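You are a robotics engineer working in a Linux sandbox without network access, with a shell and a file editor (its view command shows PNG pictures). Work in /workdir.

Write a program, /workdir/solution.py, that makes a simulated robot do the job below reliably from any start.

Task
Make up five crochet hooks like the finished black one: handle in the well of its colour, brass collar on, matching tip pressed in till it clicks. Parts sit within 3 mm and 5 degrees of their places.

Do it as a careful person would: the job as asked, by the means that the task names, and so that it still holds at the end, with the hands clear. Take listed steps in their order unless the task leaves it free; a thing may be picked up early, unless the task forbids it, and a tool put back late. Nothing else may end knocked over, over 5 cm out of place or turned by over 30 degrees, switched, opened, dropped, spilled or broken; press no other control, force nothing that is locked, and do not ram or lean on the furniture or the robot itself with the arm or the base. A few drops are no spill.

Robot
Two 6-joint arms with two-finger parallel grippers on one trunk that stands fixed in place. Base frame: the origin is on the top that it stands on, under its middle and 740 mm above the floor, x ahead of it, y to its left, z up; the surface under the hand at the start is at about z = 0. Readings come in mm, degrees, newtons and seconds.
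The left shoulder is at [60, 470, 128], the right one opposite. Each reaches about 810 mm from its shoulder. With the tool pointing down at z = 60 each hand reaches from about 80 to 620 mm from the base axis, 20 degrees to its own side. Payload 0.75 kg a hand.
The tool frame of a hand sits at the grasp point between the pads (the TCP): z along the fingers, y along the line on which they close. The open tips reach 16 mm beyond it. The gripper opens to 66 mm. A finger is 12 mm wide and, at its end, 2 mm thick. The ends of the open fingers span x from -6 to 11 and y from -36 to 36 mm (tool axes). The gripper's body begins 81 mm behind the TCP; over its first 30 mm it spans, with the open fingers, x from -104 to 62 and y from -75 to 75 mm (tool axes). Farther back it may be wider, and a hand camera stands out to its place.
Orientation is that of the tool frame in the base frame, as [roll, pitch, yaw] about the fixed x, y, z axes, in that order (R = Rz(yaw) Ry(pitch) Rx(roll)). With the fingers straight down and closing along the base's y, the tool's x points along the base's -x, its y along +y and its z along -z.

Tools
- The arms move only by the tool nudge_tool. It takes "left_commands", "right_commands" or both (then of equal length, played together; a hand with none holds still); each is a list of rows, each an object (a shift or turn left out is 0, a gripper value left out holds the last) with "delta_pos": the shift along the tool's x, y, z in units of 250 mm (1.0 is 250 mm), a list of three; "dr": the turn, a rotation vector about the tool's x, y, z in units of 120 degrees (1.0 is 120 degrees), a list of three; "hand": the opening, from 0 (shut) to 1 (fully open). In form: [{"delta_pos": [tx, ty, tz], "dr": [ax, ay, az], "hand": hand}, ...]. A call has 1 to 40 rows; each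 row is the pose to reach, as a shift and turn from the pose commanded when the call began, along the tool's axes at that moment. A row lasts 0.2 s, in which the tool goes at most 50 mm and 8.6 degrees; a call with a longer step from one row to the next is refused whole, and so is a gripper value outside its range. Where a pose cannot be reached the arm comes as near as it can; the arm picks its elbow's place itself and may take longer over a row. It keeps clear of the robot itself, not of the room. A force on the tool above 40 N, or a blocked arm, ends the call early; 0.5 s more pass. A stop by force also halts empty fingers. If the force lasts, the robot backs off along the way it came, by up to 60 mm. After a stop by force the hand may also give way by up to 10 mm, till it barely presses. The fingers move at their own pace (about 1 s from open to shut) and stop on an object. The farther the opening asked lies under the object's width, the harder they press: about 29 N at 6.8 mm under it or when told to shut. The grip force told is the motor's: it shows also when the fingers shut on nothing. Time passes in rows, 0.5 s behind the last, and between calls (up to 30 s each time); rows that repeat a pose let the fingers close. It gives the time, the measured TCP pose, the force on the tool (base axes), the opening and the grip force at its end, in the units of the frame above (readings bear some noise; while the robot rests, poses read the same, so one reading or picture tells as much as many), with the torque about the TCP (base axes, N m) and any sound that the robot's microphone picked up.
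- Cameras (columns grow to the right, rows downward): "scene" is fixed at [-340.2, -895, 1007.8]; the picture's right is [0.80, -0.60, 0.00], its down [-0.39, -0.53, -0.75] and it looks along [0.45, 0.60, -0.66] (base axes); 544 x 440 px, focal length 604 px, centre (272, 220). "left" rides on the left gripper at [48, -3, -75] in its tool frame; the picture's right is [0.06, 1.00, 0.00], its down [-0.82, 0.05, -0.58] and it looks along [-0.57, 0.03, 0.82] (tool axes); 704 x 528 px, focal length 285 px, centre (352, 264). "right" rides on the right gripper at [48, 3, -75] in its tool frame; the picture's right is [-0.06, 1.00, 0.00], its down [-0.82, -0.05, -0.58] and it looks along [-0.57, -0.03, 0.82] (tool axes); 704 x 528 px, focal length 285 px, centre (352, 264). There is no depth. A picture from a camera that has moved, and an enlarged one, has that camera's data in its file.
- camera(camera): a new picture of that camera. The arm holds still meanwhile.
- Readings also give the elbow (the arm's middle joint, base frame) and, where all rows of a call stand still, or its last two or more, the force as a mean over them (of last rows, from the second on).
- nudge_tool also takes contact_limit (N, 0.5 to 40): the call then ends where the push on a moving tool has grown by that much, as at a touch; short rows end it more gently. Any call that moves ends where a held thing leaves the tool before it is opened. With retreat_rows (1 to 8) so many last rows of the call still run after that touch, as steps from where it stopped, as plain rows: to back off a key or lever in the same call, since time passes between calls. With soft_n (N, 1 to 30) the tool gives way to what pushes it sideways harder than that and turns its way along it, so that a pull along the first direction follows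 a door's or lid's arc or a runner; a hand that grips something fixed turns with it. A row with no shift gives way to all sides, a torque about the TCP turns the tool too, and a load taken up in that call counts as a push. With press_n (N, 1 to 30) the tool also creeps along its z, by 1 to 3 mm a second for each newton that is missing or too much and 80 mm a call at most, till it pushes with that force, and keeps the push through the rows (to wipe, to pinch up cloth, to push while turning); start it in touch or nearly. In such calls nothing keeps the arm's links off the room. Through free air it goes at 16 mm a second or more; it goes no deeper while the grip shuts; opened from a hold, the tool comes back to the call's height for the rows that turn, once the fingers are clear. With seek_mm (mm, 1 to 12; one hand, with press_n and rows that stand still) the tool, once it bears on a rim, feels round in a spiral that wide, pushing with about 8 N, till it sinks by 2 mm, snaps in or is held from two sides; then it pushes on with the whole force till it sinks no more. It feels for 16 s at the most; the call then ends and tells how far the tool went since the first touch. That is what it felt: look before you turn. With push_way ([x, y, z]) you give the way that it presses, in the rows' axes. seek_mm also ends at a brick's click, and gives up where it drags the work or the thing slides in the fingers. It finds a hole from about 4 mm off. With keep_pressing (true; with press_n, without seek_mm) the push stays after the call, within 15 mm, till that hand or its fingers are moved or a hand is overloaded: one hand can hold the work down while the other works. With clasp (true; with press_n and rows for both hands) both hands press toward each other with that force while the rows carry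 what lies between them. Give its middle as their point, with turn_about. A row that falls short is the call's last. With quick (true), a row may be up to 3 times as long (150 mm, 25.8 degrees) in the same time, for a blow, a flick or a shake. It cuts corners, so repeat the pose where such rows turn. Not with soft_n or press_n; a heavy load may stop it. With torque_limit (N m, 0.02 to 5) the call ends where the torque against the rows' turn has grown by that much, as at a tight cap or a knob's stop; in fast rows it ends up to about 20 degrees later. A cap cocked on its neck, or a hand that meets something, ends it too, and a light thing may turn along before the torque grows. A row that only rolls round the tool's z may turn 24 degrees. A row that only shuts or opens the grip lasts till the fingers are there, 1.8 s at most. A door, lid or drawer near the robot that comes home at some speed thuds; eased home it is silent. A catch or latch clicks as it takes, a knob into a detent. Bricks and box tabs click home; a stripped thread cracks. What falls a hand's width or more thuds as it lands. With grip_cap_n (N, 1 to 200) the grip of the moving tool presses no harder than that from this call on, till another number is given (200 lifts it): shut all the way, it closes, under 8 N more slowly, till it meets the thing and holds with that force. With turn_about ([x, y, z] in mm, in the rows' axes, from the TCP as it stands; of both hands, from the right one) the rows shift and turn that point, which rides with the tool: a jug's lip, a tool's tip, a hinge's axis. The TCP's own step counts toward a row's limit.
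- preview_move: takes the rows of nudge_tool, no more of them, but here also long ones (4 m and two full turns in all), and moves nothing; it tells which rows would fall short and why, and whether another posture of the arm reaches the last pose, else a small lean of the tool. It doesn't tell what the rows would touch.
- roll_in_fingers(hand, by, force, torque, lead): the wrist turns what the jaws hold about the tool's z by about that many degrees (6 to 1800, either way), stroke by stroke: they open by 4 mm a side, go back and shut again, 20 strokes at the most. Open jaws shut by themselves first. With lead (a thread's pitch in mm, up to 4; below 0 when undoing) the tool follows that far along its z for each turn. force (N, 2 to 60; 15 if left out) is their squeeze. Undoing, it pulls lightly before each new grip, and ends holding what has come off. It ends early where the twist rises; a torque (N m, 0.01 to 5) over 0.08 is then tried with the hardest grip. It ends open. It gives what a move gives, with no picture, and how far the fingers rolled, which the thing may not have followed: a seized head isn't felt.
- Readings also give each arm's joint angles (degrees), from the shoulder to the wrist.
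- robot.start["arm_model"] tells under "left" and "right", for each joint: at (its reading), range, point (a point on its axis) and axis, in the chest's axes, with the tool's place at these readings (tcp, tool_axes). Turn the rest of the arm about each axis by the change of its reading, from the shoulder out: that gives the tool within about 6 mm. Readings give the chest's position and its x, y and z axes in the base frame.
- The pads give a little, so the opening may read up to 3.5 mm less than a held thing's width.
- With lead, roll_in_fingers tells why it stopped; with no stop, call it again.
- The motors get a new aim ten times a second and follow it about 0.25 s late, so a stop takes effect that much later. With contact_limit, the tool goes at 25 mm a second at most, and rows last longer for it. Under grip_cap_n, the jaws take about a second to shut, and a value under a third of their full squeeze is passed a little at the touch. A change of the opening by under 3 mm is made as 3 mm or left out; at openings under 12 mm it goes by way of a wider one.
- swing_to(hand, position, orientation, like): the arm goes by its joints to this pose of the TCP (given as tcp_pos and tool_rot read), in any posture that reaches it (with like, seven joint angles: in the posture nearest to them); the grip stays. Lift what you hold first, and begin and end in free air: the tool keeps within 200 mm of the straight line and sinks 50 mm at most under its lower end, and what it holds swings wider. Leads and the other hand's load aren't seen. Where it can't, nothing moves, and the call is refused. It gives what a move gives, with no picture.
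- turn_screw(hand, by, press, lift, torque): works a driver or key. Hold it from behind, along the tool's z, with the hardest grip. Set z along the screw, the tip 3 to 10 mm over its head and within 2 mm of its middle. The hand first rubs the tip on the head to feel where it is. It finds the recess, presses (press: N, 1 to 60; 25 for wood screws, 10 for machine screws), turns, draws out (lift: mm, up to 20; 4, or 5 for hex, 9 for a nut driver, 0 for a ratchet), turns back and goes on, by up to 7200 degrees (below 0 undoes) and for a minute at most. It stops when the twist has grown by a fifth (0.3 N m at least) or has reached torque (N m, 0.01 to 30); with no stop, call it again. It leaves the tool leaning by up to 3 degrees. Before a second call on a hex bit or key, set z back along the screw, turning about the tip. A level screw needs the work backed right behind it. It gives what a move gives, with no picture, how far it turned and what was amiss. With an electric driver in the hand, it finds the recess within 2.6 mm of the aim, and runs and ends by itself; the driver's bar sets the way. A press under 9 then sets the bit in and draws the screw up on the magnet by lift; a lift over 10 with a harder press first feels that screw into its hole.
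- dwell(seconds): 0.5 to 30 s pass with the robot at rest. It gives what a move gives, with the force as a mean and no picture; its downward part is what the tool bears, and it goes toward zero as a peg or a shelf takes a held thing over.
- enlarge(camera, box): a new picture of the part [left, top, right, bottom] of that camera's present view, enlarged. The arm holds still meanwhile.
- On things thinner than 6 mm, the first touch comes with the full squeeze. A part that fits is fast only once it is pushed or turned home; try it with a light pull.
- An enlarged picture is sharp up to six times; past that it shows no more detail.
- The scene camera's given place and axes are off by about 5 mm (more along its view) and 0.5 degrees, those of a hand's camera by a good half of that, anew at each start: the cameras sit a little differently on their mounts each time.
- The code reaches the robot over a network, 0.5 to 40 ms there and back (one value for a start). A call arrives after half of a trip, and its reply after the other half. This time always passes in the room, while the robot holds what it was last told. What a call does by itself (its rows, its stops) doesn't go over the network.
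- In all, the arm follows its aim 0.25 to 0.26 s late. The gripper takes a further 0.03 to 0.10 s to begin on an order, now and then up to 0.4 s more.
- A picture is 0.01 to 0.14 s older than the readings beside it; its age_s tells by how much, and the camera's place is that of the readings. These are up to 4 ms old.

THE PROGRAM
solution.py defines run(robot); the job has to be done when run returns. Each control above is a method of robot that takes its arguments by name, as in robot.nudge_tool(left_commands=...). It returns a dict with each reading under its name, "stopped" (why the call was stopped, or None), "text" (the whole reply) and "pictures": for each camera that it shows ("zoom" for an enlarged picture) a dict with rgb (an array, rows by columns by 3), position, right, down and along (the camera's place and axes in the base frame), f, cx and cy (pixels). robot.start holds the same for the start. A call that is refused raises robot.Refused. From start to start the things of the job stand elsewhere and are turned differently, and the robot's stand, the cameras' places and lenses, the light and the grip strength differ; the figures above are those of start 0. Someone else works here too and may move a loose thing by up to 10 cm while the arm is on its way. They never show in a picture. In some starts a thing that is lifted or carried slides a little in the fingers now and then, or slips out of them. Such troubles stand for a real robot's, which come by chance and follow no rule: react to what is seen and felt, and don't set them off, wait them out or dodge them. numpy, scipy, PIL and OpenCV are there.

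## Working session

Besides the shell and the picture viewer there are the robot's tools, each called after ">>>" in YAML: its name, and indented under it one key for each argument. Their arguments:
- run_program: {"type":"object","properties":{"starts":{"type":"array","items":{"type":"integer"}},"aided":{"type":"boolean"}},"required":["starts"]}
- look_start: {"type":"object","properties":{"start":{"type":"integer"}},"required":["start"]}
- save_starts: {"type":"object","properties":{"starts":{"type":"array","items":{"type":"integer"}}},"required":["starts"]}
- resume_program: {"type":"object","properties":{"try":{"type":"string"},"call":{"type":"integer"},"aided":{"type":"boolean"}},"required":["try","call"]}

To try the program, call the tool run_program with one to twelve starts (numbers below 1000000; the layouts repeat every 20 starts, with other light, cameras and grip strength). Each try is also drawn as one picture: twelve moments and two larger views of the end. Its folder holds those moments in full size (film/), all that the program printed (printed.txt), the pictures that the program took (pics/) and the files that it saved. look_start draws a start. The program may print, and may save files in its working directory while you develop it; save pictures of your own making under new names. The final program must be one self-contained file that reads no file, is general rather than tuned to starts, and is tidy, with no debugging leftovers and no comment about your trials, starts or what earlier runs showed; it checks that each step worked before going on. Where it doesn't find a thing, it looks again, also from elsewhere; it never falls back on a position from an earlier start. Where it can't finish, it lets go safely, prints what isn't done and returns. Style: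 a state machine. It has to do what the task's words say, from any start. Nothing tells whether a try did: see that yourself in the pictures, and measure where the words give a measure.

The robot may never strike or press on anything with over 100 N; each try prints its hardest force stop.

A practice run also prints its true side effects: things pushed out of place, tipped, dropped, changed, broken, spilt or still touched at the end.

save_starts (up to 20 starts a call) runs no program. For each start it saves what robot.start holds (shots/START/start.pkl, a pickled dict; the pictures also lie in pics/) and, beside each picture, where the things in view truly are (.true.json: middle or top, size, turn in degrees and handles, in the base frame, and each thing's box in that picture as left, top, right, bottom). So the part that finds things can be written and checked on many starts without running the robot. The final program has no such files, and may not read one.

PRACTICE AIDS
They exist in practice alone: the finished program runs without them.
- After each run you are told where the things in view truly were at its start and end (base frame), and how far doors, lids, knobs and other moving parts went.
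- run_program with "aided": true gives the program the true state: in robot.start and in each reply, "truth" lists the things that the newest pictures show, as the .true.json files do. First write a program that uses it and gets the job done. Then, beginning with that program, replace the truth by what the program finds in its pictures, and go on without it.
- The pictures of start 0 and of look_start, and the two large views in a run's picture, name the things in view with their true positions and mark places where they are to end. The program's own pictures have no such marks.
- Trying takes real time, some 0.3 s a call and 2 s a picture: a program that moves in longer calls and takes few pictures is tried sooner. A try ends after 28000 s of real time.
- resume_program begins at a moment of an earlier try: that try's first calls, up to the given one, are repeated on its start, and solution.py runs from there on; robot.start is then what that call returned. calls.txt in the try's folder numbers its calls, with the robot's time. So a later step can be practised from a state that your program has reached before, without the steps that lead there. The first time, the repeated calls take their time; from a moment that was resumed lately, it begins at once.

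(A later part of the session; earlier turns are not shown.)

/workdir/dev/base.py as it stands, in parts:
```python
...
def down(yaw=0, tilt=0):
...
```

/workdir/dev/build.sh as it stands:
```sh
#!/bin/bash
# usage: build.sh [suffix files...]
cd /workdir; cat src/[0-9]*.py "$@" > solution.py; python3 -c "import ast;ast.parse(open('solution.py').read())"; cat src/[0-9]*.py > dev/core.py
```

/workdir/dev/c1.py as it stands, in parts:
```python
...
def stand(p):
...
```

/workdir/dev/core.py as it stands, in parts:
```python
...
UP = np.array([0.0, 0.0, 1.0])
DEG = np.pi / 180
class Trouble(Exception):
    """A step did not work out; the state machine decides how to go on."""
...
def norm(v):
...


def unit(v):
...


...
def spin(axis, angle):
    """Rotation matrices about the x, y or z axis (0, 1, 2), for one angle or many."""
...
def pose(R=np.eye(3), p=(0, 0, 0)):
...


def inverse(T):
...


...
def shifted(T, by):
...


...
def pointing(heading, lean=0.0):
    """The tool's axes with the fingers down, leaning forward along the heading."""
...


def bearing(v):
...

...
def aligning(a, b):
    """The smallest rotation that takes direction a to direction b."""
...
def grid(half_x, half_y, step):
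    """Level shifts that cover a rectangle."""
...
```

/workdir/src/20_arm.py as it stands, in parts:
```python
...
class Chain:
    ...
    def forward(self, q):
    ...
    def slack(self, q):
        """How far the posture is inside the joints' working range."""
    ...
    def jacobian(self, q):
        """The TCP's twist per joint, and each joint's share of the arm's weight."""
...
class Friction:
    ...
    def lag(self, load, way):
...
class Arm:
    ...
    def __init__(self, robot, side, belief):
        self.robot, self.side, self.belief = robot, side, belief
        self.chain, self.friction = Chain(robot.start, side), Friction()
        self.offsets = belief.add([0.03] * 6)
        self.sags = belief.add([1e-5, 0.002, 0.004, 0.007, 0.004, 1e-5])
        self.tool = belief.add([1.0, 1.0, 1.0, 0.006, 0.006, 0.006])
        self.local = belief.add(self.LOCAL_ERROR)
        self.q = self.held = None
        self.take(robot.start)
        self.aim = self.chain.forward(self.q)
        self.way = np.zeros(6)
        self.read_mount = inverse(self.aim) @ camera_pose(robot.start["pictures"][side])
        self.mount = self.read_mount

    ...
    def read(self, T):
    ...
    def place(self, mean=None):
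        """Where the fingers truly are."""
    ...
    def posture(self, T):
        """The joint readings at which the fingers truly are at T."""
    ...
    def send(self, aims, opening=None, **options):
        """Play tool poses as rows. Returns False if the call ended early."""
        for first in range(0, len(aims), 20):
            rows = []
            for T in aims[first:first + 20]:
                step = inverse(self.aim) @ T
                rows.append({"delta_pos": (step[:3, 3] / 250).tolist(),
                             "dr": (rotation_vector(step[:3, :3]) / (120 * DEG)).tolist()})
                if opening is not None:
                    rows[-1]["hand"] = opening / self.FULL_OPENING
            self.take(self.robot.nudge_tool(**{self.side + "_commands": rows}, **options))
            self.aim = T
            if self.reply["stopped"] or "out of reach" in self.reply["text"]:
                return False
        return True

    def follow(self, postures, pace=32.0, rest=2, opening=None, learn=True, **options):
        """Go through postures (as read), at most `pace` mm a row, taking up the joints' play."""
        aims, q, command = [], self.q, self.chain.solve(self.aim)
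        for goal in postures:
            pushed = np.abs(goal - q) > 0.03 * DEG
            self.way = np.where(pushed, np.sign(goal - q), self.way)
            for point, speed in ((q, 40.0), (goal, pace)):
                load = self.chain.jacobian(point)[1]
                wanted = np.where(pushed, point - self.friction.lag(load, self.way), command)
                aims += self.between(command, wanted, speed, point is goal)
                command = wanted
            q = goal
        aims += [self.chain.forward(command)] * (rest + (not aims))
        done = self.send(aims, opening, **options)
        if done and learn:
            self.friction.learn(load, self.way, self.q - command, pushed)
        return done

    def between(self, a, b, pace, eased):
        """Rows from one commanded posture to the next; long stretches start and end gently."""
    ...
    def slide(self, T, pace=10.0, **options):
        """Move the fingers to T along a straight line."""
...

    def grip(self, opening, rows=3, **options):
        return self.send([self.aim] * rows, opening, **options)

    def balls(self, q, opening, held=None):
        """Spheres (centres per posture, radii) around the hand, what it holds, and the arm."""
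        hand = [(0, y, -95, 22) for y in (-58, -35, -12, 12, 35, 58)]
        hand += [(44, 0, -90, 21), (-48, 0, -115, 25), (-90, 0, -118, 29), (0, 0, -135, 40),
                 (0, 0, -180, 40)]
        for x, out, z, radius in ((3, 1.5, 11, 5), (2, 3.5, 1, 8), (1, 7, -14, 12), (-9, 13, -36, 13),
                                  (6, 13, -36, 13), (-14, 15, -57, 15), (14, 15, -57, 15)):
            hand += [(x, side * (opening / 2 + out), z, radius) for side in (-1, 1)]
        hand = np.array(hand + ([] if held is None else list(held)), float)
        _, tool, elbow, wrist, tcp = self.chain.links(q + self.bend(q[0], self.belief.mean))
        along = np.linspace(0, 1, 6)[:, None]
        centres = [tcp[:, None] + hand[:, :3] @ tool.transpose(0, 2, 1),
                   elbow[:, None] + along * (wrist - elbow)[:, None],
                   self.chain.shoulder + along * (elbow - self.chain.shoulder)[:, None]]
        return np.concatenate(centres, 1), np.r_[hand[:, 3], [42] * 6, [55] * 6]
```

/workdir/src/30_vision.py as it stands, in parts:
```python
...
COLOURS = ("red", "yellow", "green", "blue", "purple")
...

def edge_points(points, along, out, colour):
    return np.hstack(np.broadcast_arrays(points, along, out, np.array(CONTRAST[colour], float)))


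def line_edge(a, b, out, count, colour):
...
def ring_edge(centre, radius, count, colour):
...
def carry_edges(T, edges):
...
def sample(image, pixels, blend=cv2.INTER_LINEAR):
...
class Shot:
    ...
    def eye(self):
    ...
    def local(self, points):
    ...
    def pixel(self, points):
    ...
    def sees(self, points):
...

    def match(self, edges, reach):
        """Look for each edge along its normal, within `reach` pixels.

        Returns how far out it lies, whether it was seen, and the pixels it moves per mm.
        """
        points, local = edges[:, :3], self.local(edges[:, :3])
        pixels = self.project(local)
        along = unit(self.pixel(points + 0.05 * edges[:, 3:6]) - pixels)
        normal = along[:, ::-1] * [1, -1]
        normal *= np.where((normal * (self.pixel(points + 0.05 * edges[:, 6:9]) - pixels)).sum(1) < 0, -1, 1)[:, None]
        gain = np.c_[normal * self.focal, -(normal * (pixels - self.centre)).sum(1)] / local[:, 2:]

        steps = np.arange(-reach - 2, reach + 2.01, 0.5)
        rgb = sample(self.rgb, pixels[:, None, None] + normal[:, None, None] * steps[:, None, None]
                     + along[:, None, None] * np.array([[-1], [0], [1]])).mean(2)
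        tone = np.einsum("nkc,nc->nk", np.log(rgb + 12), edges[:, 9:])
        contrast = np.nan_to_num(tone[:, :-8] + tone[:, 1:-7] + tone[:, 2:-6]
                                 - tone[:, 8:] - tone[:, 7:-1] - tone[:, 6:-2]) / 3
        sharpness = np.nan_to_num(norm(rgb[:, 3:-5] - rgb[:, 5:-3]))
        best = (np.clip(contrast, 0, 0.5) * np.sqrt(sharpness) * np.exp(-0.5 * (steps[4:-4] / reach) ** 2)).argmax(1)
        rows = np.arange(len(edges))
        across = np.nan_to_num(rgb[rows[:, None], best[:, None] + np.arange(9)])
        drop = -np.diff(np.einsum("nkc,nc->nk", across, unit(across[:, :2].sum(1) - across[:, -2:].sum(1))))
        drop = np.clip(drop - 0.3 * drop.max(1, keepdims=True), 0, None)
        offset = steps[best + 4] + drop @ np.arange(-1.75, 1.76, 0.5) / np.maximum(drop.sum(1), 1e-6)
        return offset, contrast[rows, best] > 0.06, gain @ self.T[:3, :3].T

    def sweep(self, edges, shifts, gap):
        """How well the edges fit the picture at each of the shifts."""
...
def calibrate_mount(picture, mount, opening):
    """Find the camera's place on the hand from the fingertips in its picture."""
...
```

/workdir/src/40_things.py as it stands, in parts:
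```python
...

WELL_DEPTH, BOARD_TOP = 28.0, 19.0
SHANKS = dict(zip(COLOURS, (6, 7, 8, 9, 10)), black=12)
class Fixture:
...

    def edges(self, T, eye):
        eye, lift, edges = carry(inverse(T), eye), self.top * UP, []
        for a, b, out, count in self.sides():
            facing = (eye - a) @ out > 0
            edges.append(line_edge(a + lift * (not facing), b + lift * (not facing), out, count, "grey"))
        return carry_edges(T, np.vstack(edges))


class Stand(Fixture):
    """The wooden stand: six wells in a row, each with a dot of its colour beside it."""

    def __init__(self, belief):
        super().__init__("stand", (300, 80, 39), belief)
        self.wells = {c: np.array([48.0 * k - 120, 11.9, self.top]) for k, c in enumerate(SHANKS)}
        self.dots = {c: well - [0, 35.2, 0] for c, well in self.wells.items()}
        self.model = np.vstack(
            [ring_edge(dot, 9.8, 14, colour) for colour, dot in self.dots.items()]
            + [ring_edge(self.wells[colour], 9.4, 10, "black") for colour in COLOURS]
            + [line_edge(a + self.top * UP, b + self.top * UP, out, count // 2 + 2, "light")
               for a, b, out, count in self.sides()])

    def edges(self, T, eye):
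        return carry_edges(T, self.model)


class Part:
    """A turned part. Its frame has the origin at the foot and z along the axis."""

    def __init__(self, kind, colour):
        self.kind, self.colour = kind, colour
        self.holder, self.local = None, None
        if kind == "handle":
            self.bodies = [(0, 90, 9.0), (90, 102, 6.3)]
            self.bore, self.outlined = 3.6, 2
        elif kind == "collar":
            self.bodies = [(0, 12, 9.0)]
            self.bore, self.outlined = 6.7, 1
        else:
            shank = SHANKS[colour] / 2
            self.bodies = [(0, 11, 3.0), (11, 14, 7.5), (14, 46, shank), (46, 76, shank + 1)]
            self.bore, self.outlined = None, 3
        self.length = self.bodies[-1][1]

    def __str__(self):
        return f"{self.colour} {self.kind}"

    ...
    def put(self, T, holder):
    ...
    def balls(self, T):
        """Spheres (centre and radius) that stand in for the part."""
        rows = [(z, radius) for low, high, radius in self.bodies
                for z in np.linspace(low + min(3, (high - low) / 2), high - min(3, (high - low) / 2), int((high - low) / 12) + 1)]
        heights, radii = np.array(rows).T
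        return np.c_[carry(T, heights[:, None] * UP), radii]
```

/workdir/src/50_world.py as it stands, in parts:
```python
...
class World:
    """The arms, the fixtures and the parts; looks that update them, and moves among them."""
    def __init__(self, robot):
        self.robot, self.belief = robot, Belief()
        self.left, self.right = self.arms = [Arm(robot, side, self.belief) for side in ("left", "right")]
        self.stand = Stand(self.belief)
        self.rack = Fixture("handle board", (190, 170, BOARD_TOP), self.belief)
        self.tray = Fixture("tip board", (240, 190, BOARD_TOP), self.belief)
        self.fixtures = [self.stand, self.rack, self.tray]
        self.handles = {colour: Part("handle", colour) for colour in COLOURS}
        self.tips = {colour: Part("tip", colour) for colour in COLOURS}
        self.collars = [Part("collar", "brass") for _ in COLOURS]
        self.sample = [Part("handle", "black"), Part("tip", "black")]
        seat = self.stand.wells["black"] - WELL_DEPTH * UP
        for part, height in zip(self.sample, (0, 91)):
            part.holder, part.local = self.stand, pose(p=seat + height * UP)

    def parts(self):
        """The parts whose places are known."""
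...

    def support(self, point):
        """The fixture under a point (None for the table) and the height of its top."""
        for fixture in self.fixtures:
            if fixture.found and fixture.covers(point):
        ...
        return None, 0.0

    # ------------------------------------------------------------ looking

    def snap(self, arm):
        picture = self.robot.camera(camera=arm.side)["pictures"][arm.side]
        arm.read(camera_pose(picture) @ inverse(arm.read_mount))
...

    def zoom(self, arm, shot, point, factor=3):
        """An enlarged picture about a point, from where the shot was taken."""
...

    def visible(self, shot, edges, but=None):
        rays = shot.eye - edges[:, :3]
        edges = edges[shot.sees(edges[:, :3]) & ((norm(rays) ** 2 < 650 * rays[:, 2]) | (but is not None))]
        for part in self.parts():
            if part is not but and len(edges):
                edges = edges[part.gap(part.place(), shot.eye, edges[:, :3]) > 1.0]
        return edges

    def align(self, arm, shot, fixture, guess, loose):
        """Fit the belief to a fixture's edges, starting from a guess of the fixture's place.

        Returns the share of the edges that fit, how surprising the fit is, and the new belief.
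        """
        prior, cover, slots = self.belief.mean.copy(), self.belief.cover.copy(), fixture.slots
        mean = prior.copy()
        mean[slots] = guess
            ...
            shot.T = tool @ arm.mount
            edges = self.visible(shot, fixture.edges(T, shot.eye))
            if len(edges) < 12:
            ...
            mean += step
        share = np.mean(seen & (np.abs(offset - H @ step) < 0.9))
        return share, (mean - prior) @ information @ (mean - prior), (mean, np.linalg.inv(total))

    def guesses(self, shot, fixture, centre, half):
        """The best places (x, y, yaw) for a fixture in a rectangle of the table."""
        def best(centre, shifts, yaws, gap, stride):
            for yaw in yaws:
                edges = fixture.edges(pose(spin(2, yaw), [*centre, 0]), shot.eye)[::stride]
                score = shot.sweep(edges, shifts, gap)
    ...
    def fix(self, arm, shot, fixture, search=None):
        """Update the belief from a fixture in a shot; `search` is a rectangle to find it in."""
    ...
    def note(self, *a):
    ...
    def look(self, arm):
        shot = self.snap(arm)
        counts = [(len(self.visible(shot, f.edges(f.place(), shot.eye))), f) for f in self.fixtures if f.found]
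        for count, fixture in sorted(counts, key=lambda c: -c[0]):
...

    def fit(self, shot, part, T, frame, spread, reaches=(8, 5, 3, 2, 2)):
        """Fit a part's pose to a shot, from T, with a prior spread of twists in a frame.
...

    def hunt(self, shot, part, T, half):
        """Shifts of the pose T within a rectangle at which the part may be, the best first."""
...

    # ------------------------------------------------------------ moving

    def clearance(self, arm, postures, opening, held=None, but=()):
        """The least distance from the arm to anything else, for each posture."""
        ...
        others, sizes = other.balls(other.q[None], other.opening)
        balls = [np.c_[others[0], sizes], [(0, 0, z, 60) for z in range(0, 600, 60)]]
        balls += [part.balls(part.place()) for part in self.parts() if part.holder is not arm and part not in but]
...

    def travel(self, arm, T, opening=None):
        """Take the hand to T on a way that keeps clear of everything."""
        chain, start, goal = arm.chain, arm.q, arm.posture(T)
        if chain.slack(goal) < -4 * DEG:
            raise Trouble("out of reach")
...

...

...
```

View /tmp/a.png

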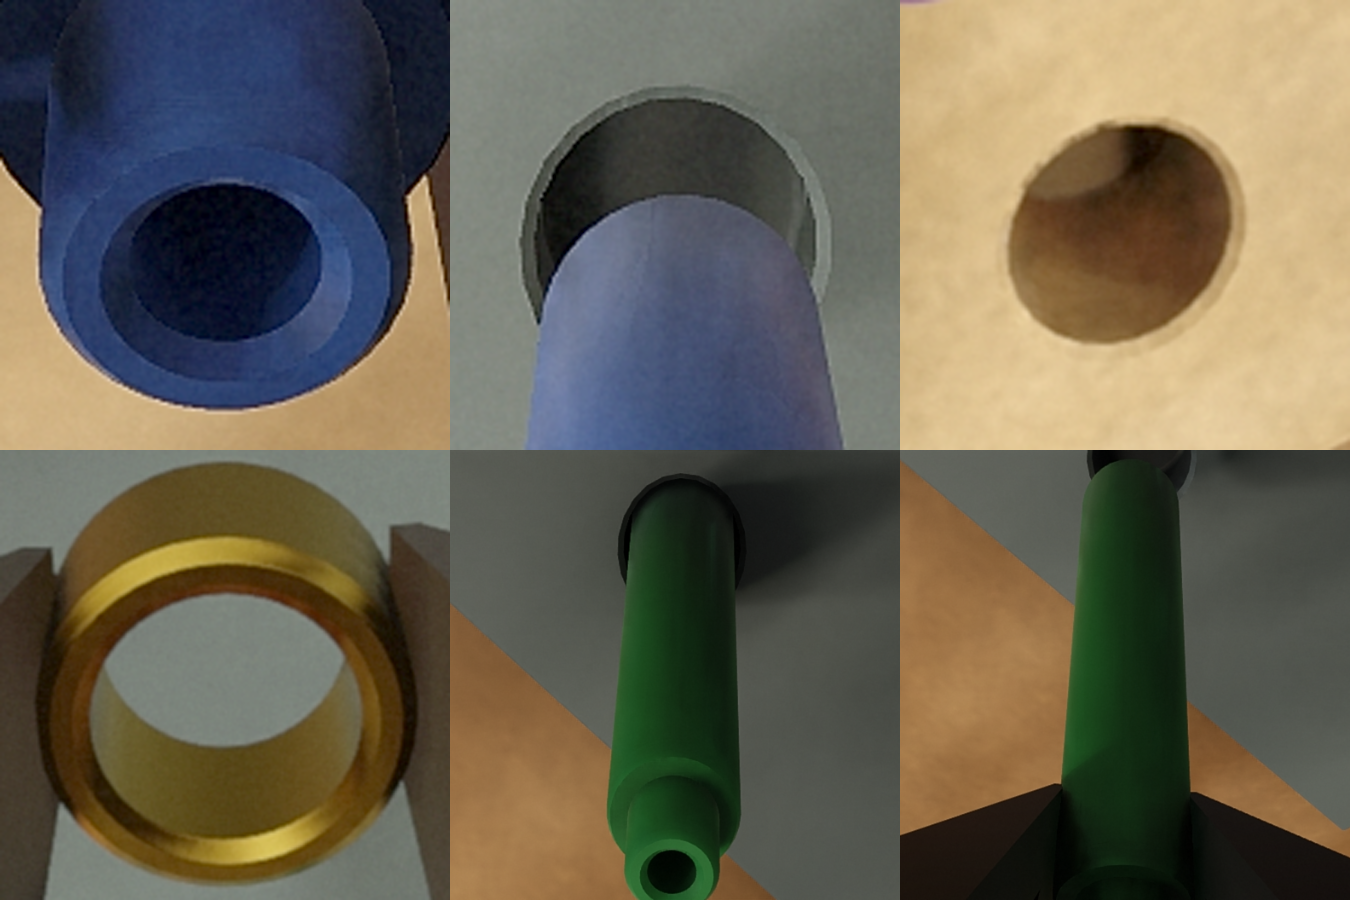

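```bash
cd /workdir; python3 - <<'E'
p='src/40_things.py'; s=open(p).read()
s=s.replace("WELL_DEPTH, BOARD_TOP = 28.0, 19.0","WELL_DEPTH, BOARD_TOP = 27.0, 19.0\nSEATS = {\"handle\": 0.0, \"collar\": 90.0, \"tip\": 90.0}  # a part's foot above the handle's foot")
a=s.index('        if kind == "handle":'); b=s.index("    def __str__")
s=s[:a]+'''        self.fitted = False
        if kind == "handle":
            self.bodies = [(0, 2, 7.5), (2, 89.5, 9.0), (89.5, 90, 8.5), (90, 101.2, 6.0), (101.2, 102, 5.2)]
            self.hold, self.width = 78.0, 18.0
        elif kind == "collar":
            self.bodies = [(0, 0.8, 8.2), (0.8, 11.2, 9.0), (11.2, 12, 8.2)]
            self.hold, self.width = 8.0, 18.0
        else:
            self.hold, self.width = 26.0, SHANKS[colour]
            self.bodies = [(0, 1, 2.0), (1, 12, 3.0), (12, 15, 7.5), (15, 46, self.width / 2), (46, 76, self.width / 2 + 0.5)]
        self.length = self.bodies[-1][1]

'''+s[b:]
a=s.index('    def edges(self, T, eye):\n        """The outline'); b=s.index("    def balls")
s=s[:a]+'''    def edges(self, T, eye):
        """The outline as seen from the eye, and the mouth of the bore."""
        view, edges = carry(inverse(T), eye), []
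        for low, high, radius in self.bodies[:4 if self.kind == "tip" else None]:
            ends = (low,) if self.kind == "tip" and high > 15 else (low, high)
            edges += [ring_edge(z * UP, radius, 28, self.colour) for z in ends]
            if norm(view[:2]) > 1.3 * radius and high - low > 2:
                for side in (-1, 1):
                    out = spin(2, bearing(view) + side * np.arccos(radius / norm(view[:2])))[:, 0]
                    edges.append(line_edge(radius * out + low * UP, radius * out + high * UP, out,
                                           int((high - low) / 7) + 2, self.colour))
        edges = np.vstack(edges)
        edges = edges[self.gap(np.eye(4), view, edges[:, :3] + 0.03 * edges[:, 6:9], np.inf) > 0]
        if self.kind == "handle" and view[2] > self.length + 0.6 * norm(view[:2]):
            edges = np.vstack([edges, ring_edge(101 * UP, 3.1, 12, "black")])
        if self.kind == "collar" and view[2] > self.length + 0.6 * norm(view[:2]):
            mouth = ring_edge(11.2 * UP, 6.45, 20, self.colour) * np.repeat([1, 1, -1, 1], 3)
            edges = np.vstack([edges, mouth[mouth[:, :2] @ unit(view[:2]) > 0]])
        return carry_edges(T, edges)

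    def skin(self, T, eye):
        """Points that show the part's colour."""
        if self.kind == "collar":
            return carry(T, ring_edge(10 * UP, 8.0, 12, "brass")[:, :3])
        axis = carry(T, np.linspace(16, 0.85 * self.length, 12)[:, None] * UP)
        return axis + unit(eye - axis) * self.width

'''+s[b:]
s=s.replace('''        rows = [(z, radius) for low, high, radius in self.bodies
                for z in np.linspace(low + min(3, (high - low) / 2), high - min(3, (high - low) / 2), int((high - low) / 12) + 1)]
''','''        rows = [(z, radius) for low, high, radius in self.bodies if high - low > 2
                for z in np.linspace(low, high, 2 * int((high - low) / 11 + 1) + 1)[1::2]]
''')
open(p,'w').write(s)

p='src/30_vision.py'; s=open(p).read()
s=s.replace('''

def edge_points(''','''PAINTS = {"red": (170, 32, 35), "yellow": (200, 155, 20), "green": (35, 120, 55), "blue": (40, 80, 165),
          "purple": (115, 45, 140)}


def chroma(rgb):
    tone = np.log(np.asarray(rgb, float) + 10)
    return tone - tone.mean(-1, keepdims=True)


def edge_points(''',1)
s=s.replace('''    def match(self''','''    def shows(self, points, colour):
        """For each of the points, whether it has this one of the five colours."""
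        tint = chroma(sample(self.rgb, self.pixel(points)))
        nearest = (tint @ unit(chroma(list(PAINTS.values()))).T).argmax(1)
        wanted = COLOURS.index("yellow" if colour == "brass" else colour)
        return (nearest == wanted) & (norm(tint) > 0.25)

    def match(self''',1)
open(p,'w').write(s)

p='src/20_arm.py'; s=open(p).read()
s=s.replace('''            if self.reply["stopped"] or "out of reach" in self.reply["text"]:
                return False
        return True
''','''            if self.reply["stopped"] or "out of reach" in self.reply["text"]:
                self.lose_aim()
                return False
        return True

    def lose_aim(self):
        """The robot has changed its command by itself; go by the readings until the next sync."""
        self.aim = self.chain.forward(self.q - self.friction.lag(self.chain.jacobian(self.q)[1], self.way))
        self.synced = False

    def sync(self):
        """In free air, command the present aim in absolute terms, so that it is known exactly."""
        if not self.synced:
            R = self.aim[:3, :3]
            angles = np.array([np.arctan2(R[2, 1], R[2, 2]), -np.arcsin(R[2, 0]), np.arctan2(R[1, 0], R[0, 0])])
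            try:
                self.take(self.robot.swing_to(hand=self.side, position=self.aim[:3, 3].tolist(),
                                              orientation=(angles / DEG).tolist(),
                                              like=list(self.reply[self.side + "_joint angles"])))
                self.synced = not self.reply["stopped"]
            except self.robot.Refused:
                pass
''')
s=s.replace("        self.way = np.zeros(6)\n","        self.way, self.synced = np.zeros(6), False\n")
s=s.replace("        if done and learn:","        if done and learn and self.synced:")
s=s.replace('''    def grip(self''','''    def settle(self, T, within, rounds=3):
        """Slide to T, and correct until the fingers are within so many mm of it sideways."""
        for _ in range(rounds):
            if not self.slide(T, rest=3):
                raise Trouble("the arm was stopped")
            error = self.place()[:3, 3] - T[:3, 3]
            if norm(error[:2]) < within and error[2] < 2 * within:
                break
            T = shifted(T, -0.3 * UP)

    def grip(self''')
open(p,'w').write(s)

p='src/50_world.py'; s=open(p).read()
s=s.replace('''        for part, height in zip(self.sample, (0, 91)):
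            part.holder, part.local = self.stand, pose(p=seat + height * UP)
''','''        for part in self.sample:
            part.holder, part.local = self.stand, pose(p=seat + SEATS[part.kind] * UP)
        self.holes = []
''')
a=s.index("    def visible("); b=s.index("    def align(")
s=s[:a]+'''    def visible(self, shot, edges, but=None):
        """The edges (or points) that neither the fingers nor a part hide."""
        edges = edges[shot.sees(edges[:, :3])]
        for part in self.parts():
            if part is not but and len(edges):
                edges = edges[part.gap(part.place(), shot.eye, edges[:, :3]) > 0.7]
        return edges

    def landmarks(self, shot, fixture, T):
        """A fixture's edges that are seen from near and steeply enough to be measured."""
        edges = fixture.edges(T, shot.eye)
        rays = shot.eye - edges[:, :3]
        return self.visible(shot, edges[norm(rays) ** 2 < 650 * rays[:, 2]])

'''+s[b:]
s=s.replace("edges = self.visible(shot, fixture.edges(T, shot.eye))","edges = self.landmarks(shot, fixture, T)")
s=s.replace("len(self.visible(shot, f.edges(f.place(), shot.eye)))","len(self.landmarks(shot, f, f.place()))")
s=s.replace('''        share = np.mean(seen & (np.abs(offset - H @ step) < 0.9))
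''','''        share = np.mean(seen & (np.abs(offset - H @ step) < 0.9))
        if not fixture.found:
            share *= min(1.0, len(edges) / (0.7 * len(fixture.edges(T, shot.eye))))
        if fixture is self.stand:
            dots = [(self.visible(shot, carry(T, [fixture.dots[colour]])), colour) for colour in COLOURS]
            wrong = [not shot.shows(dot, colour)[0] for dot, colour in dots if len(dot)]
            share *= sum(wrong) <= 0.3 * len(wrong)
''')
a=s.index("    def hunt("); b=s.index("    # ------------------------------------------------------------ moving")
s=s[:a]+'''    def coloured(self, shot, part, T):
        points = self.visible(shot, part.skin(T, shot.eye), but=part)
        return len(points) > 0 and shot.shows(points, part.colour).mean() > 0.55

    def resting(self, part, point):
        """The upright poses that a loose part can have at a point of the table."""
        fixture, top = self.support(point)
        sunk = {("handle", self.rack): [13, 0], ("handle", self.stand): [WELL_DEPTH], ("tip", self.tray): [11]}
        depths = sunk.get((part.kind, fixture), [] if part.kind == "tip" else [0])
        return [pose(p=[*point[:2], top - depth]) for depth in depths]

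    def hunt(self, shot, part, centre, half):
        """Look for a part in a rectangle of the table, and note its place if it is found."""
        found, cell = [], grid(24, 24, 1.5)
        for tile in grid(half + 24, half + 24, 48) + [*centre[:2], 0]:
            for there in self.resting(part, tile):
                if shot.sees(carry(there, np.linspace(0, part.length, 3)[:, None] * UP)).any():
                    edges = part.edges(there, shot.eye)
                    edges = edges[edges[:, 2] > self.support(tile)[1] + 1]
                    score = shot.sweep(edges, cell, 1.5) / len(edges)
                    found.append((score.max(), shifted(there, cell[score.argmax()])))
        results = []
        for score, T in sorted(found, key=lambda f: -f[0])[:14]:
            taken = any(norm(other.place()[:2, 3] - T[:2, 3]) < 13 for other in self.parts())
            if score > 0.08 and not taken and self.coloured(shot, part, T):
                T, share, count = self.fit(shot, part, T, T, [3, 3, 0.3, 0.01, 0.01, 0.001], (4, 3, 2, 2))
                if share > 0.62 and count >= 10:
                    results.append((share + score, T))
        if results:
            T = max(results, key=lambda r: r[0])[1]
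            part.put(T, self.support(T[:3, 3])[0])
            self.note('found', part, T[:3, 3], [round(float(r[0]), 2) for r in results])
        return bool(results)

    def refit(self, shot, part, spread=3.0, lift=0.4, tilt=0.012):
        """Measure a resting part anew. Returns how far it was off, or None if it is not there."""
        T = part.place()
        T = pose(aligning(T[:3, 2], UP) @ T[:3, :3], T[:3, 3])
        reaches = (8, 5, 3, 2, 2) if shot.focal < 400 else (16, 10, 6, 4, 3)
        fitted, share, count = self.fit(shot, part, T, T, [spread, spread, lift, tilt, tilt, 0.001], reaches)
        if share < 0.5 or count < 8:
            return None
        part.put(shifted(fitted, (T[2, 3] - fitted[2, 3]) * UP), part.holder)
        return fitted[:3, 3] - T[:3, 3]

'''+s[b:]
s=s.replace('''        chain, start, goal = arm.chain, arm.q, arm.posture(T)
''','''        arm.sync()
        chain, start, goal = arm.chain, arm.q, arm.posture(T)
''')
open(p,'w').write(s)
E
cat > src/60_job.py <<'E'

# ---------------------------------------------------------------- the job

PAD = np.array([2.9, 0.0, 11.0])  # where the pads hold a part, in the tool frame
SPOTS = ((290, 150), (290, -450), (290, -130), (290, -290), (290, 10), (290, 290), (380, -450),
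         (380, -130), (380, 150), (200, -130), (200, -400), (200, 150))


class Move:
    """One transfer: an arm takes a part with a certain grasp and sets it into a mouth."""

    def __init__(self, arm, part, lean, heading, goal, cost):
        self.arm, self.part, self.lean, self.heading, self.goal, self.cost = arm, part, lean, heading, goal, cost
        self.setting = None
        self.opening = part.width + 17


class Goal:
    """Where a part goes: its seat on a fixture, how deep that lies, and the hook it belongs to."""

    def __init__(self, fixture, seat, depth, colour=None):
        self.fixture, self.seat, self.depth, self.colour = fixture, np.array(seat, float), depth, colour

    def point(self):
        return carry(self.fixture.place(), self.seat)


def grasp(part, foot, heading, lean):
    """The tool's pose that holds an upright part whose foot is at a point."""
    R = pointing(heading, lean)
    return pose(R, foot + part.hold * UP - R @ PAD)


class Job:
    """The state machine. Each state is a method that returns the next state."""

    def __init__(self, robot):
        self.robot, self.world = robot, World(robot)
        self.hooks = {colour: {} for colour in COLOURS}
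        self.move = None
        self.troubles = 0

    def run(self):
        state = self.start
        while state:
            try:
                self.world.note('STATE', state.__name__, self.move and (self.move.arm.side, str(self.move.part)))
                state = state()
            except (Trouble, self.robot.Refused) as trouble:
                print(f"{state.__name__}: {trouble}")
                self.world.note('TROUBLE', trouble)
                self.troubles += 1
                state = self.recover if state != self.finish else None

    # ------------------------------------------------------------ states

    def start(self):
        for arm in self.world.arms:
            arm.mount, share = calibrate_mount(self.robot.start["pictures"][arm.side], arm.read_mount, arm.opening)
            self.world.note('mount', share)
            arm.sync()
        return self.survey

    def survey(self):
        """Look from one spot after another until every fixture and every part is found."""
        world = self.world
        for spot in SPOTS:
            if all(f.found for f in world.fixtures) and not self.missing():
                return self.choose
            arm = world.left if spot[1] > 0 else world.right
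            self.make_room(arm)
            world.travel(arm, self.view(arm, spot), arm.FULL_OPENING)
            shot = world.look(arm)
            for fixture in (world.stand, world.tray, world.rack):
                if not fixture.found:
                    world.fix(arm, shot, fixture, (np.array(spot), (130, 170)))
            for part in self.missing():
                home = world.rack if part.kind == "handle" else world.tray
                if home.found:
                    world.hunt(shot, part, spot, 170)
        print("not found:", *[f.name for f in world.fixtures if not f.found], *self.missing())
        return self.finish

    def choose(self):
        """Plan the next transfer: first the handles, then the collars, then the tips."""
        world = self.world
        if self.missing():
            return self.survey
        for kind in SEATS:
            todo = [colour for colour in COLOURS if kind not in self.hooks[colour]]
            if todo:
                break
        else:
            return self.finish
        moves = []
        for colour in todo if kind == "handle" else todo[-1:]:
            part = (next(c for c in world.collars if not c.fitted) if kind == "collar"
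                    else getattr(world, kind + "s")[colour])
            seat = world.stand.wells[colour] + (SEATS[kind] - WELL_DEPTH) * UP
            goal = Goal(world.stand, seat, WELL_DEPTH if kind == "handle" else 12.0, colour)
            foot = part.place()[:3, 3]
            moves += [self.plan(arm, part, foot, goal) for arm in world.arms]
            for hole in world.holes if kind == "handle" else []:
                for first, second in itertools.permutations(world.arms):
                    move = self.plan(first, part, foot, Goal(world.rack, hole, 13.0))
                    if move.cost < np.inf:
                        move.cost += 6 + self.plan(second, part, move.goal.point(), goal).cost
                        moves.append(move)
        self.move = move = min(moves, key=lambda m: m.cost)
        world.note('plan', move.arm.side, move.part, move.goal.colour, move.cost, move.lean / DEG, move.heading / DEG, move.setting and move.setting / DEG)
        if move.cost == np.inf:
            raise Trouble(f"no arm can take a {kind} to its place")
        return self.approach

    def approach(self):
        """Bring the open fingers around the part, measuring it on the way down."""
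        world, move = self.world, self.move
        arm, part = move.arm, move.part
        self.make_room(arm)

        def above(height):
            T = part.place()
            foot = carry(T, part.hold * UP) - (part.hold - height) * UP
            return grasp(part, foot, move.heading, move.lean)

        top = part.length - part.hold + 5
        world.travel(arm, above(top + 35), move.opening)
        for height in (top + 8, 6, 0):
            shot = world.look(arm)
            if part.kind == "tip":
                shot = world.zoom(arm, shot, carry(part.place(), 25 * UP), 2)
            off = world.refit(shot, part)
            if off is None or not world.coloured(shot, part, part.place()):
                part.local = None
                raise Trouble(f"the {part} is not where it was")
            arm.settle(above(height), 0.9 if height == 0 else 2.5)
        return self.take

    def take(self):
        """Shut the fingers and lift the part clear."""
        world, move = self.world, self.move
        arm, part = move.arm, move.part
        T, holder = part.place(), part.holder
        arm.grip(0, 4)
        if not self.holds(arm, part):
            part.local = None
            raise Trouble(f"missed the {part}")
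        if holder is world.rack and part.kind == "handle" and T[2, 3] < BOARD_TOP - 5:
            world.holes.append(part.local[:3, 3].copy())
        part.put(T, arm)
        part.local[1, 3] -= carry(part.local, part.hold * UP)[1]
        arm.held = part
        if not arm.slide(shifted(arm.place(), 32 * UP), learn=False) or not self.holds(arm, part):
            raise Trouble(f"could not lift the {part}")
        self.measure_held(world.look(arm))
        return self.carry

    def carry(self):
        """Take the part over its mouth and line it up."""
        world, move = self.world, self.move
        arm, part, goal = move.arm, move.part, move.goal
        handle = self.hooks[goal.colour]["handle"] if part.kind != "handle" else None
        world.travel(arm, self.over_seat(goal.depth + 42))
        for height in (16, 7, 3):
            shot = world.look(arm)
            if height > 3:
                close = self.measure_held(shot)
                if handle and world.refit(close, handle, 0.4, 0.3, 0.015) is None:
                    raise Trouble(f"cannot see the {handle}")
            arm.settle(self.over_seat(goal.depth + height), 0.6 if height == 3 else 2.0, 4)
        return self.insert

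    def insert(self):
        """Lower the part into its mouth, giving way sideways."""
        move = self.move
        arm, part, goal = move.arm, move.part, move.goal
        rest = 4.0 if part.kind == "tip" else 0.7
        stuck = 0
        for _ in range(12):
            left = part.place()[2, 3] - goal.point()[2] - rest
            self.world.note('left', left, part.place()[:2, 3] - self.seat()[:2])
            if left < 0.8 or stuck > 1:
                break
            step = min(left, 7.0) + 2 * stuck
            if not arm.slide(shifted(arm.place(), -step * UP), 5.0, rest=3, learn=False):
                break
            stuck = stuck + 1 if part.place()[2, 3] - goal.point()[2] - rest > left - 0.3 * step else 0
        if part.place()[2, 3] - goal.point()[2] > rest + 4:
            raise Trouble(f"the {part} does not go in")
        return self.press if part.kind == "tip" else self.release

    def press(self):
        """Push the tip along its axis until it clicks."""
        arm, part = self.move.arm, self.move.part
        for force in (12, 20, 28):
            arm.send([arm.aim] * 10, press_n=force, push_way=(-UP @ arm.aim[:3, :3]).tolist())
            arm.lose_aim()
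            self.world.note('pressed', part.place()[:3, 3] - self.seat())
            if "click" in arm.reply["text"]:
                return self.release
        print(f"no click from the {part}")
        return self.release

    def release(self):
        world, move = self.world, self.move
        arm, part, goal = move.arm, move.part, move.goal
        seat = self.seat()
        arm.grip(move.opening - 3)
        arm.held = None
        part.put(pose(p=seat), goal.fixture)
        arm.slide(shifted(arm.place(), (part.length - part.hold + 25) * UP), 15.0, learn=False)
        return self.check

    def check(self):
        """See that the part sits in its place."""
        world, move = self.world, self.move
        arm, part, goal = move.arm, move.part, move.goal
        shot = world.zoom(arm, world.look(arm), carry(part.place(), min(part.length / 2, 20) * UP), 2)
        off = world.refit(shot, part, 0.6, 4.0)
        world.note('check', part, off)
        if goal.colour:
            self.hooks[goal.colour][part.kind], part.fitted = part, True
        else:
            world.holes = [hole for hole in world.holes if norm(hole - goal.seat) > 5]
        return self.choose

    def recover(self):
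        return self.finish

    def finish(self):
        """Let go, take the hands clear and say what is not done."""
        for arm in self.world.arms:
            self.park(arm)
        for colour, hook in self.hooks.items():
            for kind in SEATS:
                if kind not in hook:
                    print(f"not done: the {kind} of the {colour} hook")

    # ------------------------------------------------------------ helpers

    def missing(self):
        world = self.world
        return [part for part in (*world.handles.values(), *world.tips.values(), *world.collars) if part.local is None]

    @staticmethod
    def holds(arm, part):
        return part.width - 4 < arm.opening < part.width + 1.5

    @staticmethod
    def view(arm, spot, height=260.0):
        """A pose from which the hand's camera looks down on a spot."""
        heading = bearing(np.array(spot) - arm.chain.shoulder[:2])
        for back in range(0, 400, 20):
            T = pose(pointing(heading, min(back, 150) / 10 * DEG), [*spot, height] - back * spin(2, heading)[:, 0])
            if arm.chain.slack(arm.posture(T)) > 0:
                break
        return T

    def park(self, arm):
        home = arm.chain.shoulder * [0, 1.1, 0] + [330, 0, 270]
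        if norm(arm.place()[:3, 3] - home) > 40:
            self.world.travel(arm, pose(pointing(0), home))

    def make_room(self, arm):
        self.park(self.world.arms[arm is self.world.left])

    def seat(self):
        """Where the foot of the part in hand is to end."""
        part, goal = self.move.part, self.move.goal
        if part.kind == "handle":
            return goal.point()
        return carry(self.hooks[goal.colour]["handle"].place(), 102 * UP) - 12 * UP

    def over_seat(self, height):
        """The tool's pose that has the part in hand upright, at a height over its seat."""
        move = self.move
        R = pointing(move.setting + bearing(move.goal.fixture.place()[:, 0]), move.lean)
        R = aligning(R @ move.part.local[:3, 2], UP) @ R
        return pose(R, self.seat() + height * UP - R @ move.part.local[:3, 3])

    def measure_held(self, shot):
        """Measure how the part sits between the pads. Returns the enlarged shot."""
        world, arm, part = self.world, self.move.arm, self.move.part
        if not self.holds(arm, part):
            raise Trouble(f"lost the {part}")
        close = world.zoom(arm, shot, carry(part.place(), (0.6 * part.hold if part.kind == "handle" else -8) * UP), 2)
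        turn = {"handle": 0.08, "collar": 0.03, "tip": 0.04}[part.kind]
        T, share, _ = world.fit(close, part, part.place(), arm.place() @ pose(p=PAD), [3, 0.6, 3, 0.01, turn, 0.01],
                                (20, 12, 7, 4, 3))
        if share > 0.5:
            part.put(T, arm)
        world.note('held', part, carry(part.local, part.hold * UP), part.local[:3, 2])
        return close

    def strain(self, arm, part, foot, heading, lean):
        """How awkward it is to work on an upright part with this grasp; infinite if it can't be done."""
        world = self.world
        T = grasp(part, foot, heading, lean)
        postures = np.array([arm.posture(shifted(T, height * UP)) for height in (0, 14, 30, 48, 68)])
        if min(arm.chain.slack(q) for q in postures) < 0:
            return np.inf
        near = [other for other in world.parts() if other is part or norm(other.place()[:2, 3] - foot[:2]) < 8]
        gap = world.clearance(arm, postures, part.width + 17, but=near, other_arm=False)
        if gap[0] < 1 or gap[1:].min() < 4:
            return np.inf
        elbow, roll, pitch, turn = np.abs(postures[0, 2:]) / DEG
        return (max(0, 14 - gap[1:].min()) * 0.6 + max(0, 60 - elbow) / 8 + (roll / 45) ** 2
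                + max(0, 35 - pitch) / 8 + (turn / 110) ** 2 + (lean / DEG / 22) ** 2)

    def plan(self, arm, part, foot, goal):
        """The easiest way for an arm to take a part from `foot` to the goal."""
        world = self.world
        best = Move(arm, part, 0.0, 0.0, goal, np.inf)
        if max(norm(point[:2] - arm.chain.shoulder[:2]) for point in (foot, goal.point())) > 720:
            return best
        turns = np.arange(0, 360, 15) * DEG
        yaw = bearing(goal.fixture.place()[:, 0])
        facing = bearing(world.tip_facing()) if part.kind == "tip" else 0.0
        for lean in np.array([0, 12, 22, 30, 36] if part.kind == "handle" else [0, 12]) * DEG:
            if 2 * (lean / DEG / 22) ** 2 > best.cost:
                break
            takes = np.array([self.strain(arm, part, foot, facing + turn, lean) for turn in turns])
            if takes.min() == np.inf:
                continue
            sets = np.array([self.strain(arm, part, goal.point(), yaw + turn, lean) for turn in turns])
            sets += 2 * np.cos(turns) ** 4 * (goal.fixture is world.stand)
            i, j = [(takes + sets).argmin()] * 2 if part.kind == "tip" else (takes.argmin(), sets.argmin())
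            if takes[i] + sets[j] < best.cost:
                best = Move(arm, part, lean, facing + turns[i], goal, takes[i] + sets[j])
                best.setting = turns[j]
        return best


def run(robot):
    Job(robot).run()
E
python3 - <<'E'
p='/workdir/src/50_world.py'; s=open(p).read()
s=s.replace("held=None, but=()):","held=None, but=(), other_arm=True):")
s=s.replace("balls = [np.c_[others[0], sizes], [(0, 0, z, 60) for z in range(0, 600, 60)]]","balls = [np.c_[others[0], sizes]] * other_arm + [[(0, 0, z, 60) for z in range(0, 600, 60)]]")
s=s.replace('''    # ------------------------------------------------------------ looking
''','''    def tip_facing(self):
        """The way that the hooks of the tips open while they stand in their board."""
        side = sum(tip.local[1, 3] for tip in self.tips.values() if tip.holder is self.tray)
        return self.tray.place()[:3, 0] * (1 if side > 0 else -1)

    # ------------------------------------------------------------ looking
''')
open(p,'w').write(s)
E
dev/build.sh dev/dbg.py
```

```text
(no output)
```

>>> run_program:
  starts: [0,1,2]

```text
start 0: the program ran to its end; ended at 237 s after 147 calls; force stops 0; side effects: none; picture: runs/012_start0/film.png
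truly, at the start (base frame, mm): hook stand middle [258.0, -5.0, 20.0], turned -11.0 degrees; hook handle middle [363.0, 209.0, 57.0], turned -99.0 degrees; brass collar middle [261.0, -327.0, 25.0], turned -82.0 degrees; hook handle middle [279.0, 254.0, 57.0], turned -99.0 degrees; brass collar middle [268.0, -374.0, 25.0], turned -82.0 degrees; hook handle middle [260.0, 135.0, 57.0], turned -99.0 degrees; brass collar middle [274.0, -422.0, 25.0], turned -82.0 degrees; hook handle middle [353.0, 150.0, 57.0], turned -99.0 degrees; brass collar middle [281.0, -469.0, 25.0], turned -82.0 degrees; hook handle middle [269.0, 194.0, 57.0], turned -99.0 degrees; brass collar middle [288.0, -517.0, 25.0], turned -82.0 degrees; hook tip middle [339.0, -413.0, 46.0], turned -82.0 degrees; hook tip middle [398.0, -440.0, 46.0], turned -82.0 degrees; hook tip middle [349.0, -482.0, 46.0], turned -82.0 degrees; hook tip middle [329.0, -343.0, 46.0], turned -82.0 degrees; hook tip middle [388.0, -370.0, 46.0], turned -82.0 degrees
truly, at the end (base frame, mm): hook stand middle [258.0, -5.0, 20.0], turned -11.0 degrees; hook handle middle [142.0, 30.0, 62.0], turned -171.0 degrees; brass collar middle [261.0, -327.0, 25.0], turned -82.0 degrees; hook handle middle [189.0, 21.0, 62.0], turned -141.0 degrees; brass collar middle [268.0, -374.0, 25.0], turned -82.0 degrees; hook handle middle [237.0, 11.0, 62.0], turned -111.0 degrees; brass collar middle [274.0, -422.0, 25.0], turned -82.0 degrees; hook handle middle [283.0, 3.0, 62.0], turned -111.0 degrees; brass collar middle [281.0, -469.0, 25.0], turned -82.0 degrees; hook handle middle [269.0, 194.0, 57.0], turned -99.0 degrees; brass collar middle [288.0, -517.0, 25.0], turned -82.0 degrees; hook tip middle [339.0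, -413.0, 46.0], turned -82.0 degrees; hook tip middle [398.0, -440.0, 46.0], turned -82.0 degrees; hook tip middle [349.0, -482.0, 46.0], turned -82.0 degrees; hook tip middle [329.0, -343.0, 46.0], turned -82.0 degrees; hook tip middle [388.0, -370.0, 46.0], turned -82.0 degrees
approach: the purple handle is not where it was
not done: the collar of the red hook
not done: the tip of the red hook
not done: the collar of the yellow hook
not done: the tip of the yellow hook
not done: the collar of the green hook
not done: the tip of the green hook
not done: the collar of the blue hook
not done: the tip of the blue hook
not done: the handle of the purple hook
not done: the collar of the purple hook
not done: the tip of the purple hook

start 1: the program ran to its end; ended at 96 s after 42 calls; force stops 0; side effects: none; picture: runs/012_start1/film.png
truly, at the start (base frame, mm): hook stand middle [309.0, -131.0, 20.0], turned 23.0 degrees; hook handle middle [329.0, 197.0, 57.0], turned -98.0 degrees; brass collar middle [213.0, -324.0, 25.0], turned -85.0 degrees; hook handle middle [244.0, 239.0, 57.0], turned -98.0 degrees; brass collar middle [217.0, -371.0, 25.0], turned -85.0 degrees; hook handle middle [228.0, 120.0, 57.0], turned -98.0 degrees; brass collar middle [221.0, -419.0, 25.0], turned -85.0 degrees; hook handle middle [321.0, 137.0, 57.0], turned -98.0 degrees; brass collar middle [225.0, -467.0, 25.0], turned -85.0 degrees; hook handle middle [236.0, 179.0, 57.0], turned -98.0 degrees; brass collar middle [228.0, -515.0, 25.0], turned -85.0 degrees; hook tip middle [285.0, -414.0, 46.0], turned -85.0 degrees; hook tip middle [343.0, -445.0, 46.0], turned -85.0 degrees; hook tip middle [291.0, -484.0, 46.0], turned -85.0 degrees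; hook tip middle [280.0, -344.0, 46.0], turned -85.0 degrees; hook tip middle [337.0, -375.0, 46.0], turned -85.0 degrees
truly, at the end (base frame, mm): hook stand middle [309.0, -131.0, 20.0], turned 23.0 degrees; hook handle middle [329.0, 197.0, 57.0], turned -98.0 degrees; brass collar middle [213.0, -324.0, 25.0], turned -85.0 degrees; hook handle middle [244.0, 239.0, 57.0], turned -98.0 degrees; brass collar middle [217.0, -371.0, 25.0], turned -85.0 degrees; hook handle middle [228.0, 120.0, 57.0], turned -98.0 degrees; brass collar middle [221.0, -419.0, 25.0], turned -85.0 degrees; hook handle middle [321.0, 137.0, 57.0], turned -98.0 degrees; brass collar middle [225.0, -467.0, 25.0], turned -85.0 degrees; hook handle middle [236.0, 179.0, 57.0], turned -98.0 degrees; brass collar middle [228.0, -515.0, 25.0], turned -85.0 degrees; hook tip middle [285.0, -414.0, 46.0], turned -85.0 degrees; hook tip middle [343.0, -445.0, 46.0], turned -85.0 degrees; hook tip middle [291.0, -484.0, 46.0], turned -85.0 degrees; hook tip middle [280.0, -344.0, 46.0], turned -85.0 degrees; hook tip middle [337.0, -375.0, 46.0], turned -85.0 degrees
not found: red tip yellow tip green tip blue tip purple tip
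not done: the handle of the red hook
not done: the collar of the red hook
not done: the tip of the red hook
not done: the handle of the yellow hook
not done: the collar of the yellow hook
not done: the tip of the yellow hook
not done: the handle of the green hook
not done: the collar of the green hook
not done: the tip of the green hook
not done: the handle of the blue hook
not done: the collar of the blue hook
not done: the tip of the blue hook
not done: the handle of the purple hook
not done: the collar of the purple hook
not done: the tip of the purple hook

start 2: the program ran to its end; ended at 509 s after 330 calls; force stops 0; side effects: hook collar is still touched; picture: runs/012_start2/film.png
truly, at the start (base frame, mm): hook stand middle [255.0, -142.0, 20.0], turned 149.0 degrees; hook handle middle [375.0, 227.0, 57.0], turned -84.0 degrees; brass collar middle [269.0, -318.0, 25.0], turned -99.0 degrees; hook handle middle [282.0, 247.0, 57.0], turned -84.0 degrees; brass collar middle [261.0, -366.0, 25.0], turned -99.0 degrees; hook handle middle [295.0, 128.0, 57.0], turned -84.0 degrees; brass collar middle [253.0, -413.0, 25.0], turned -99.0 degrees; hook handle middle [381.0, 168.0, 57.0], turned -84.0 degrees; brass collar middle [246.0, -460.0, 25.0], turned -99.0 degrees; hook handle middle [289.0, 188.0, 57.0], turned -84.0 degrees; brass collar middle [238.0, -508.0, 25.0], turned -99.0 degrees; hook tip middle [317.0, -423.0, 46.0], turned -99.0 degrees; hook tip middle [366.0, -467.0, 46.0], turned -99.0 degrees; hook tip middle [306.0, -492.0, 46.0], turned -99.0 degrees; hook tip middle [329.0, -354.0, 46.0], turned -99.0 degrees; hook tip middle [377.0, -398.0, 46.0], turned -99.0 degrees
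truly, at the end (base frame, mm): hook stand middle [255.0, -142.0, 20.0], turned 149.0 degrees; hook handle middle [351.0, -214.0, 62.0], turned -95.0 degrees; brass collar middle [186.0, -115.0, 107.0], turned -130.0 degrees; hook handle middle [310.0, -189.0, 62.0], turned -77.0 degrees; brass collar middle [261.0, -366.0, 25.0], turned -99.0 degrees; hook handle middle [269.0, -165.0, 62.0], turned -69.0 degrees; brass collar middle [328.0, -513.0, 261.0], turned -112.0 degrees; hook handle middle [228.0, -139.0, 62.0], turned -162.0 degrees; brass collar middle [228.0, -140.0, 107.0], turned -42.0 degrees; hook handle middle [187.0, -115.0, 62.0], turned -147.0 degrees; brass collar middle [238.0, -508.0, 25.0], turned -99.0 degrees; hook tip middle [317.0, -423.0, 46.0], turned -99.0 degrees; hook tip middle [366.0, -467.0, 46.0], turned -99.0 degrees; hook tip middle [306.0, -492.0, 46.0], turned -99.0 degrees; hook tip middle [329.0, -354.0, 46.0], turned -99.0 degrees; hook tip middle [377.0, -398.0, 46.0], turned -99.0 degrees
insert: the brass collar does not go in
not done: the collar of the red hook
not done: the tip of the red hook
not done: the collar of the yellow hook
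not done: the tip of the yellow hook
not done: the collar of the green hook
not done: the tip of the green hook
not done: the tip of the blue hook
not done: the tip of the purple hook
```

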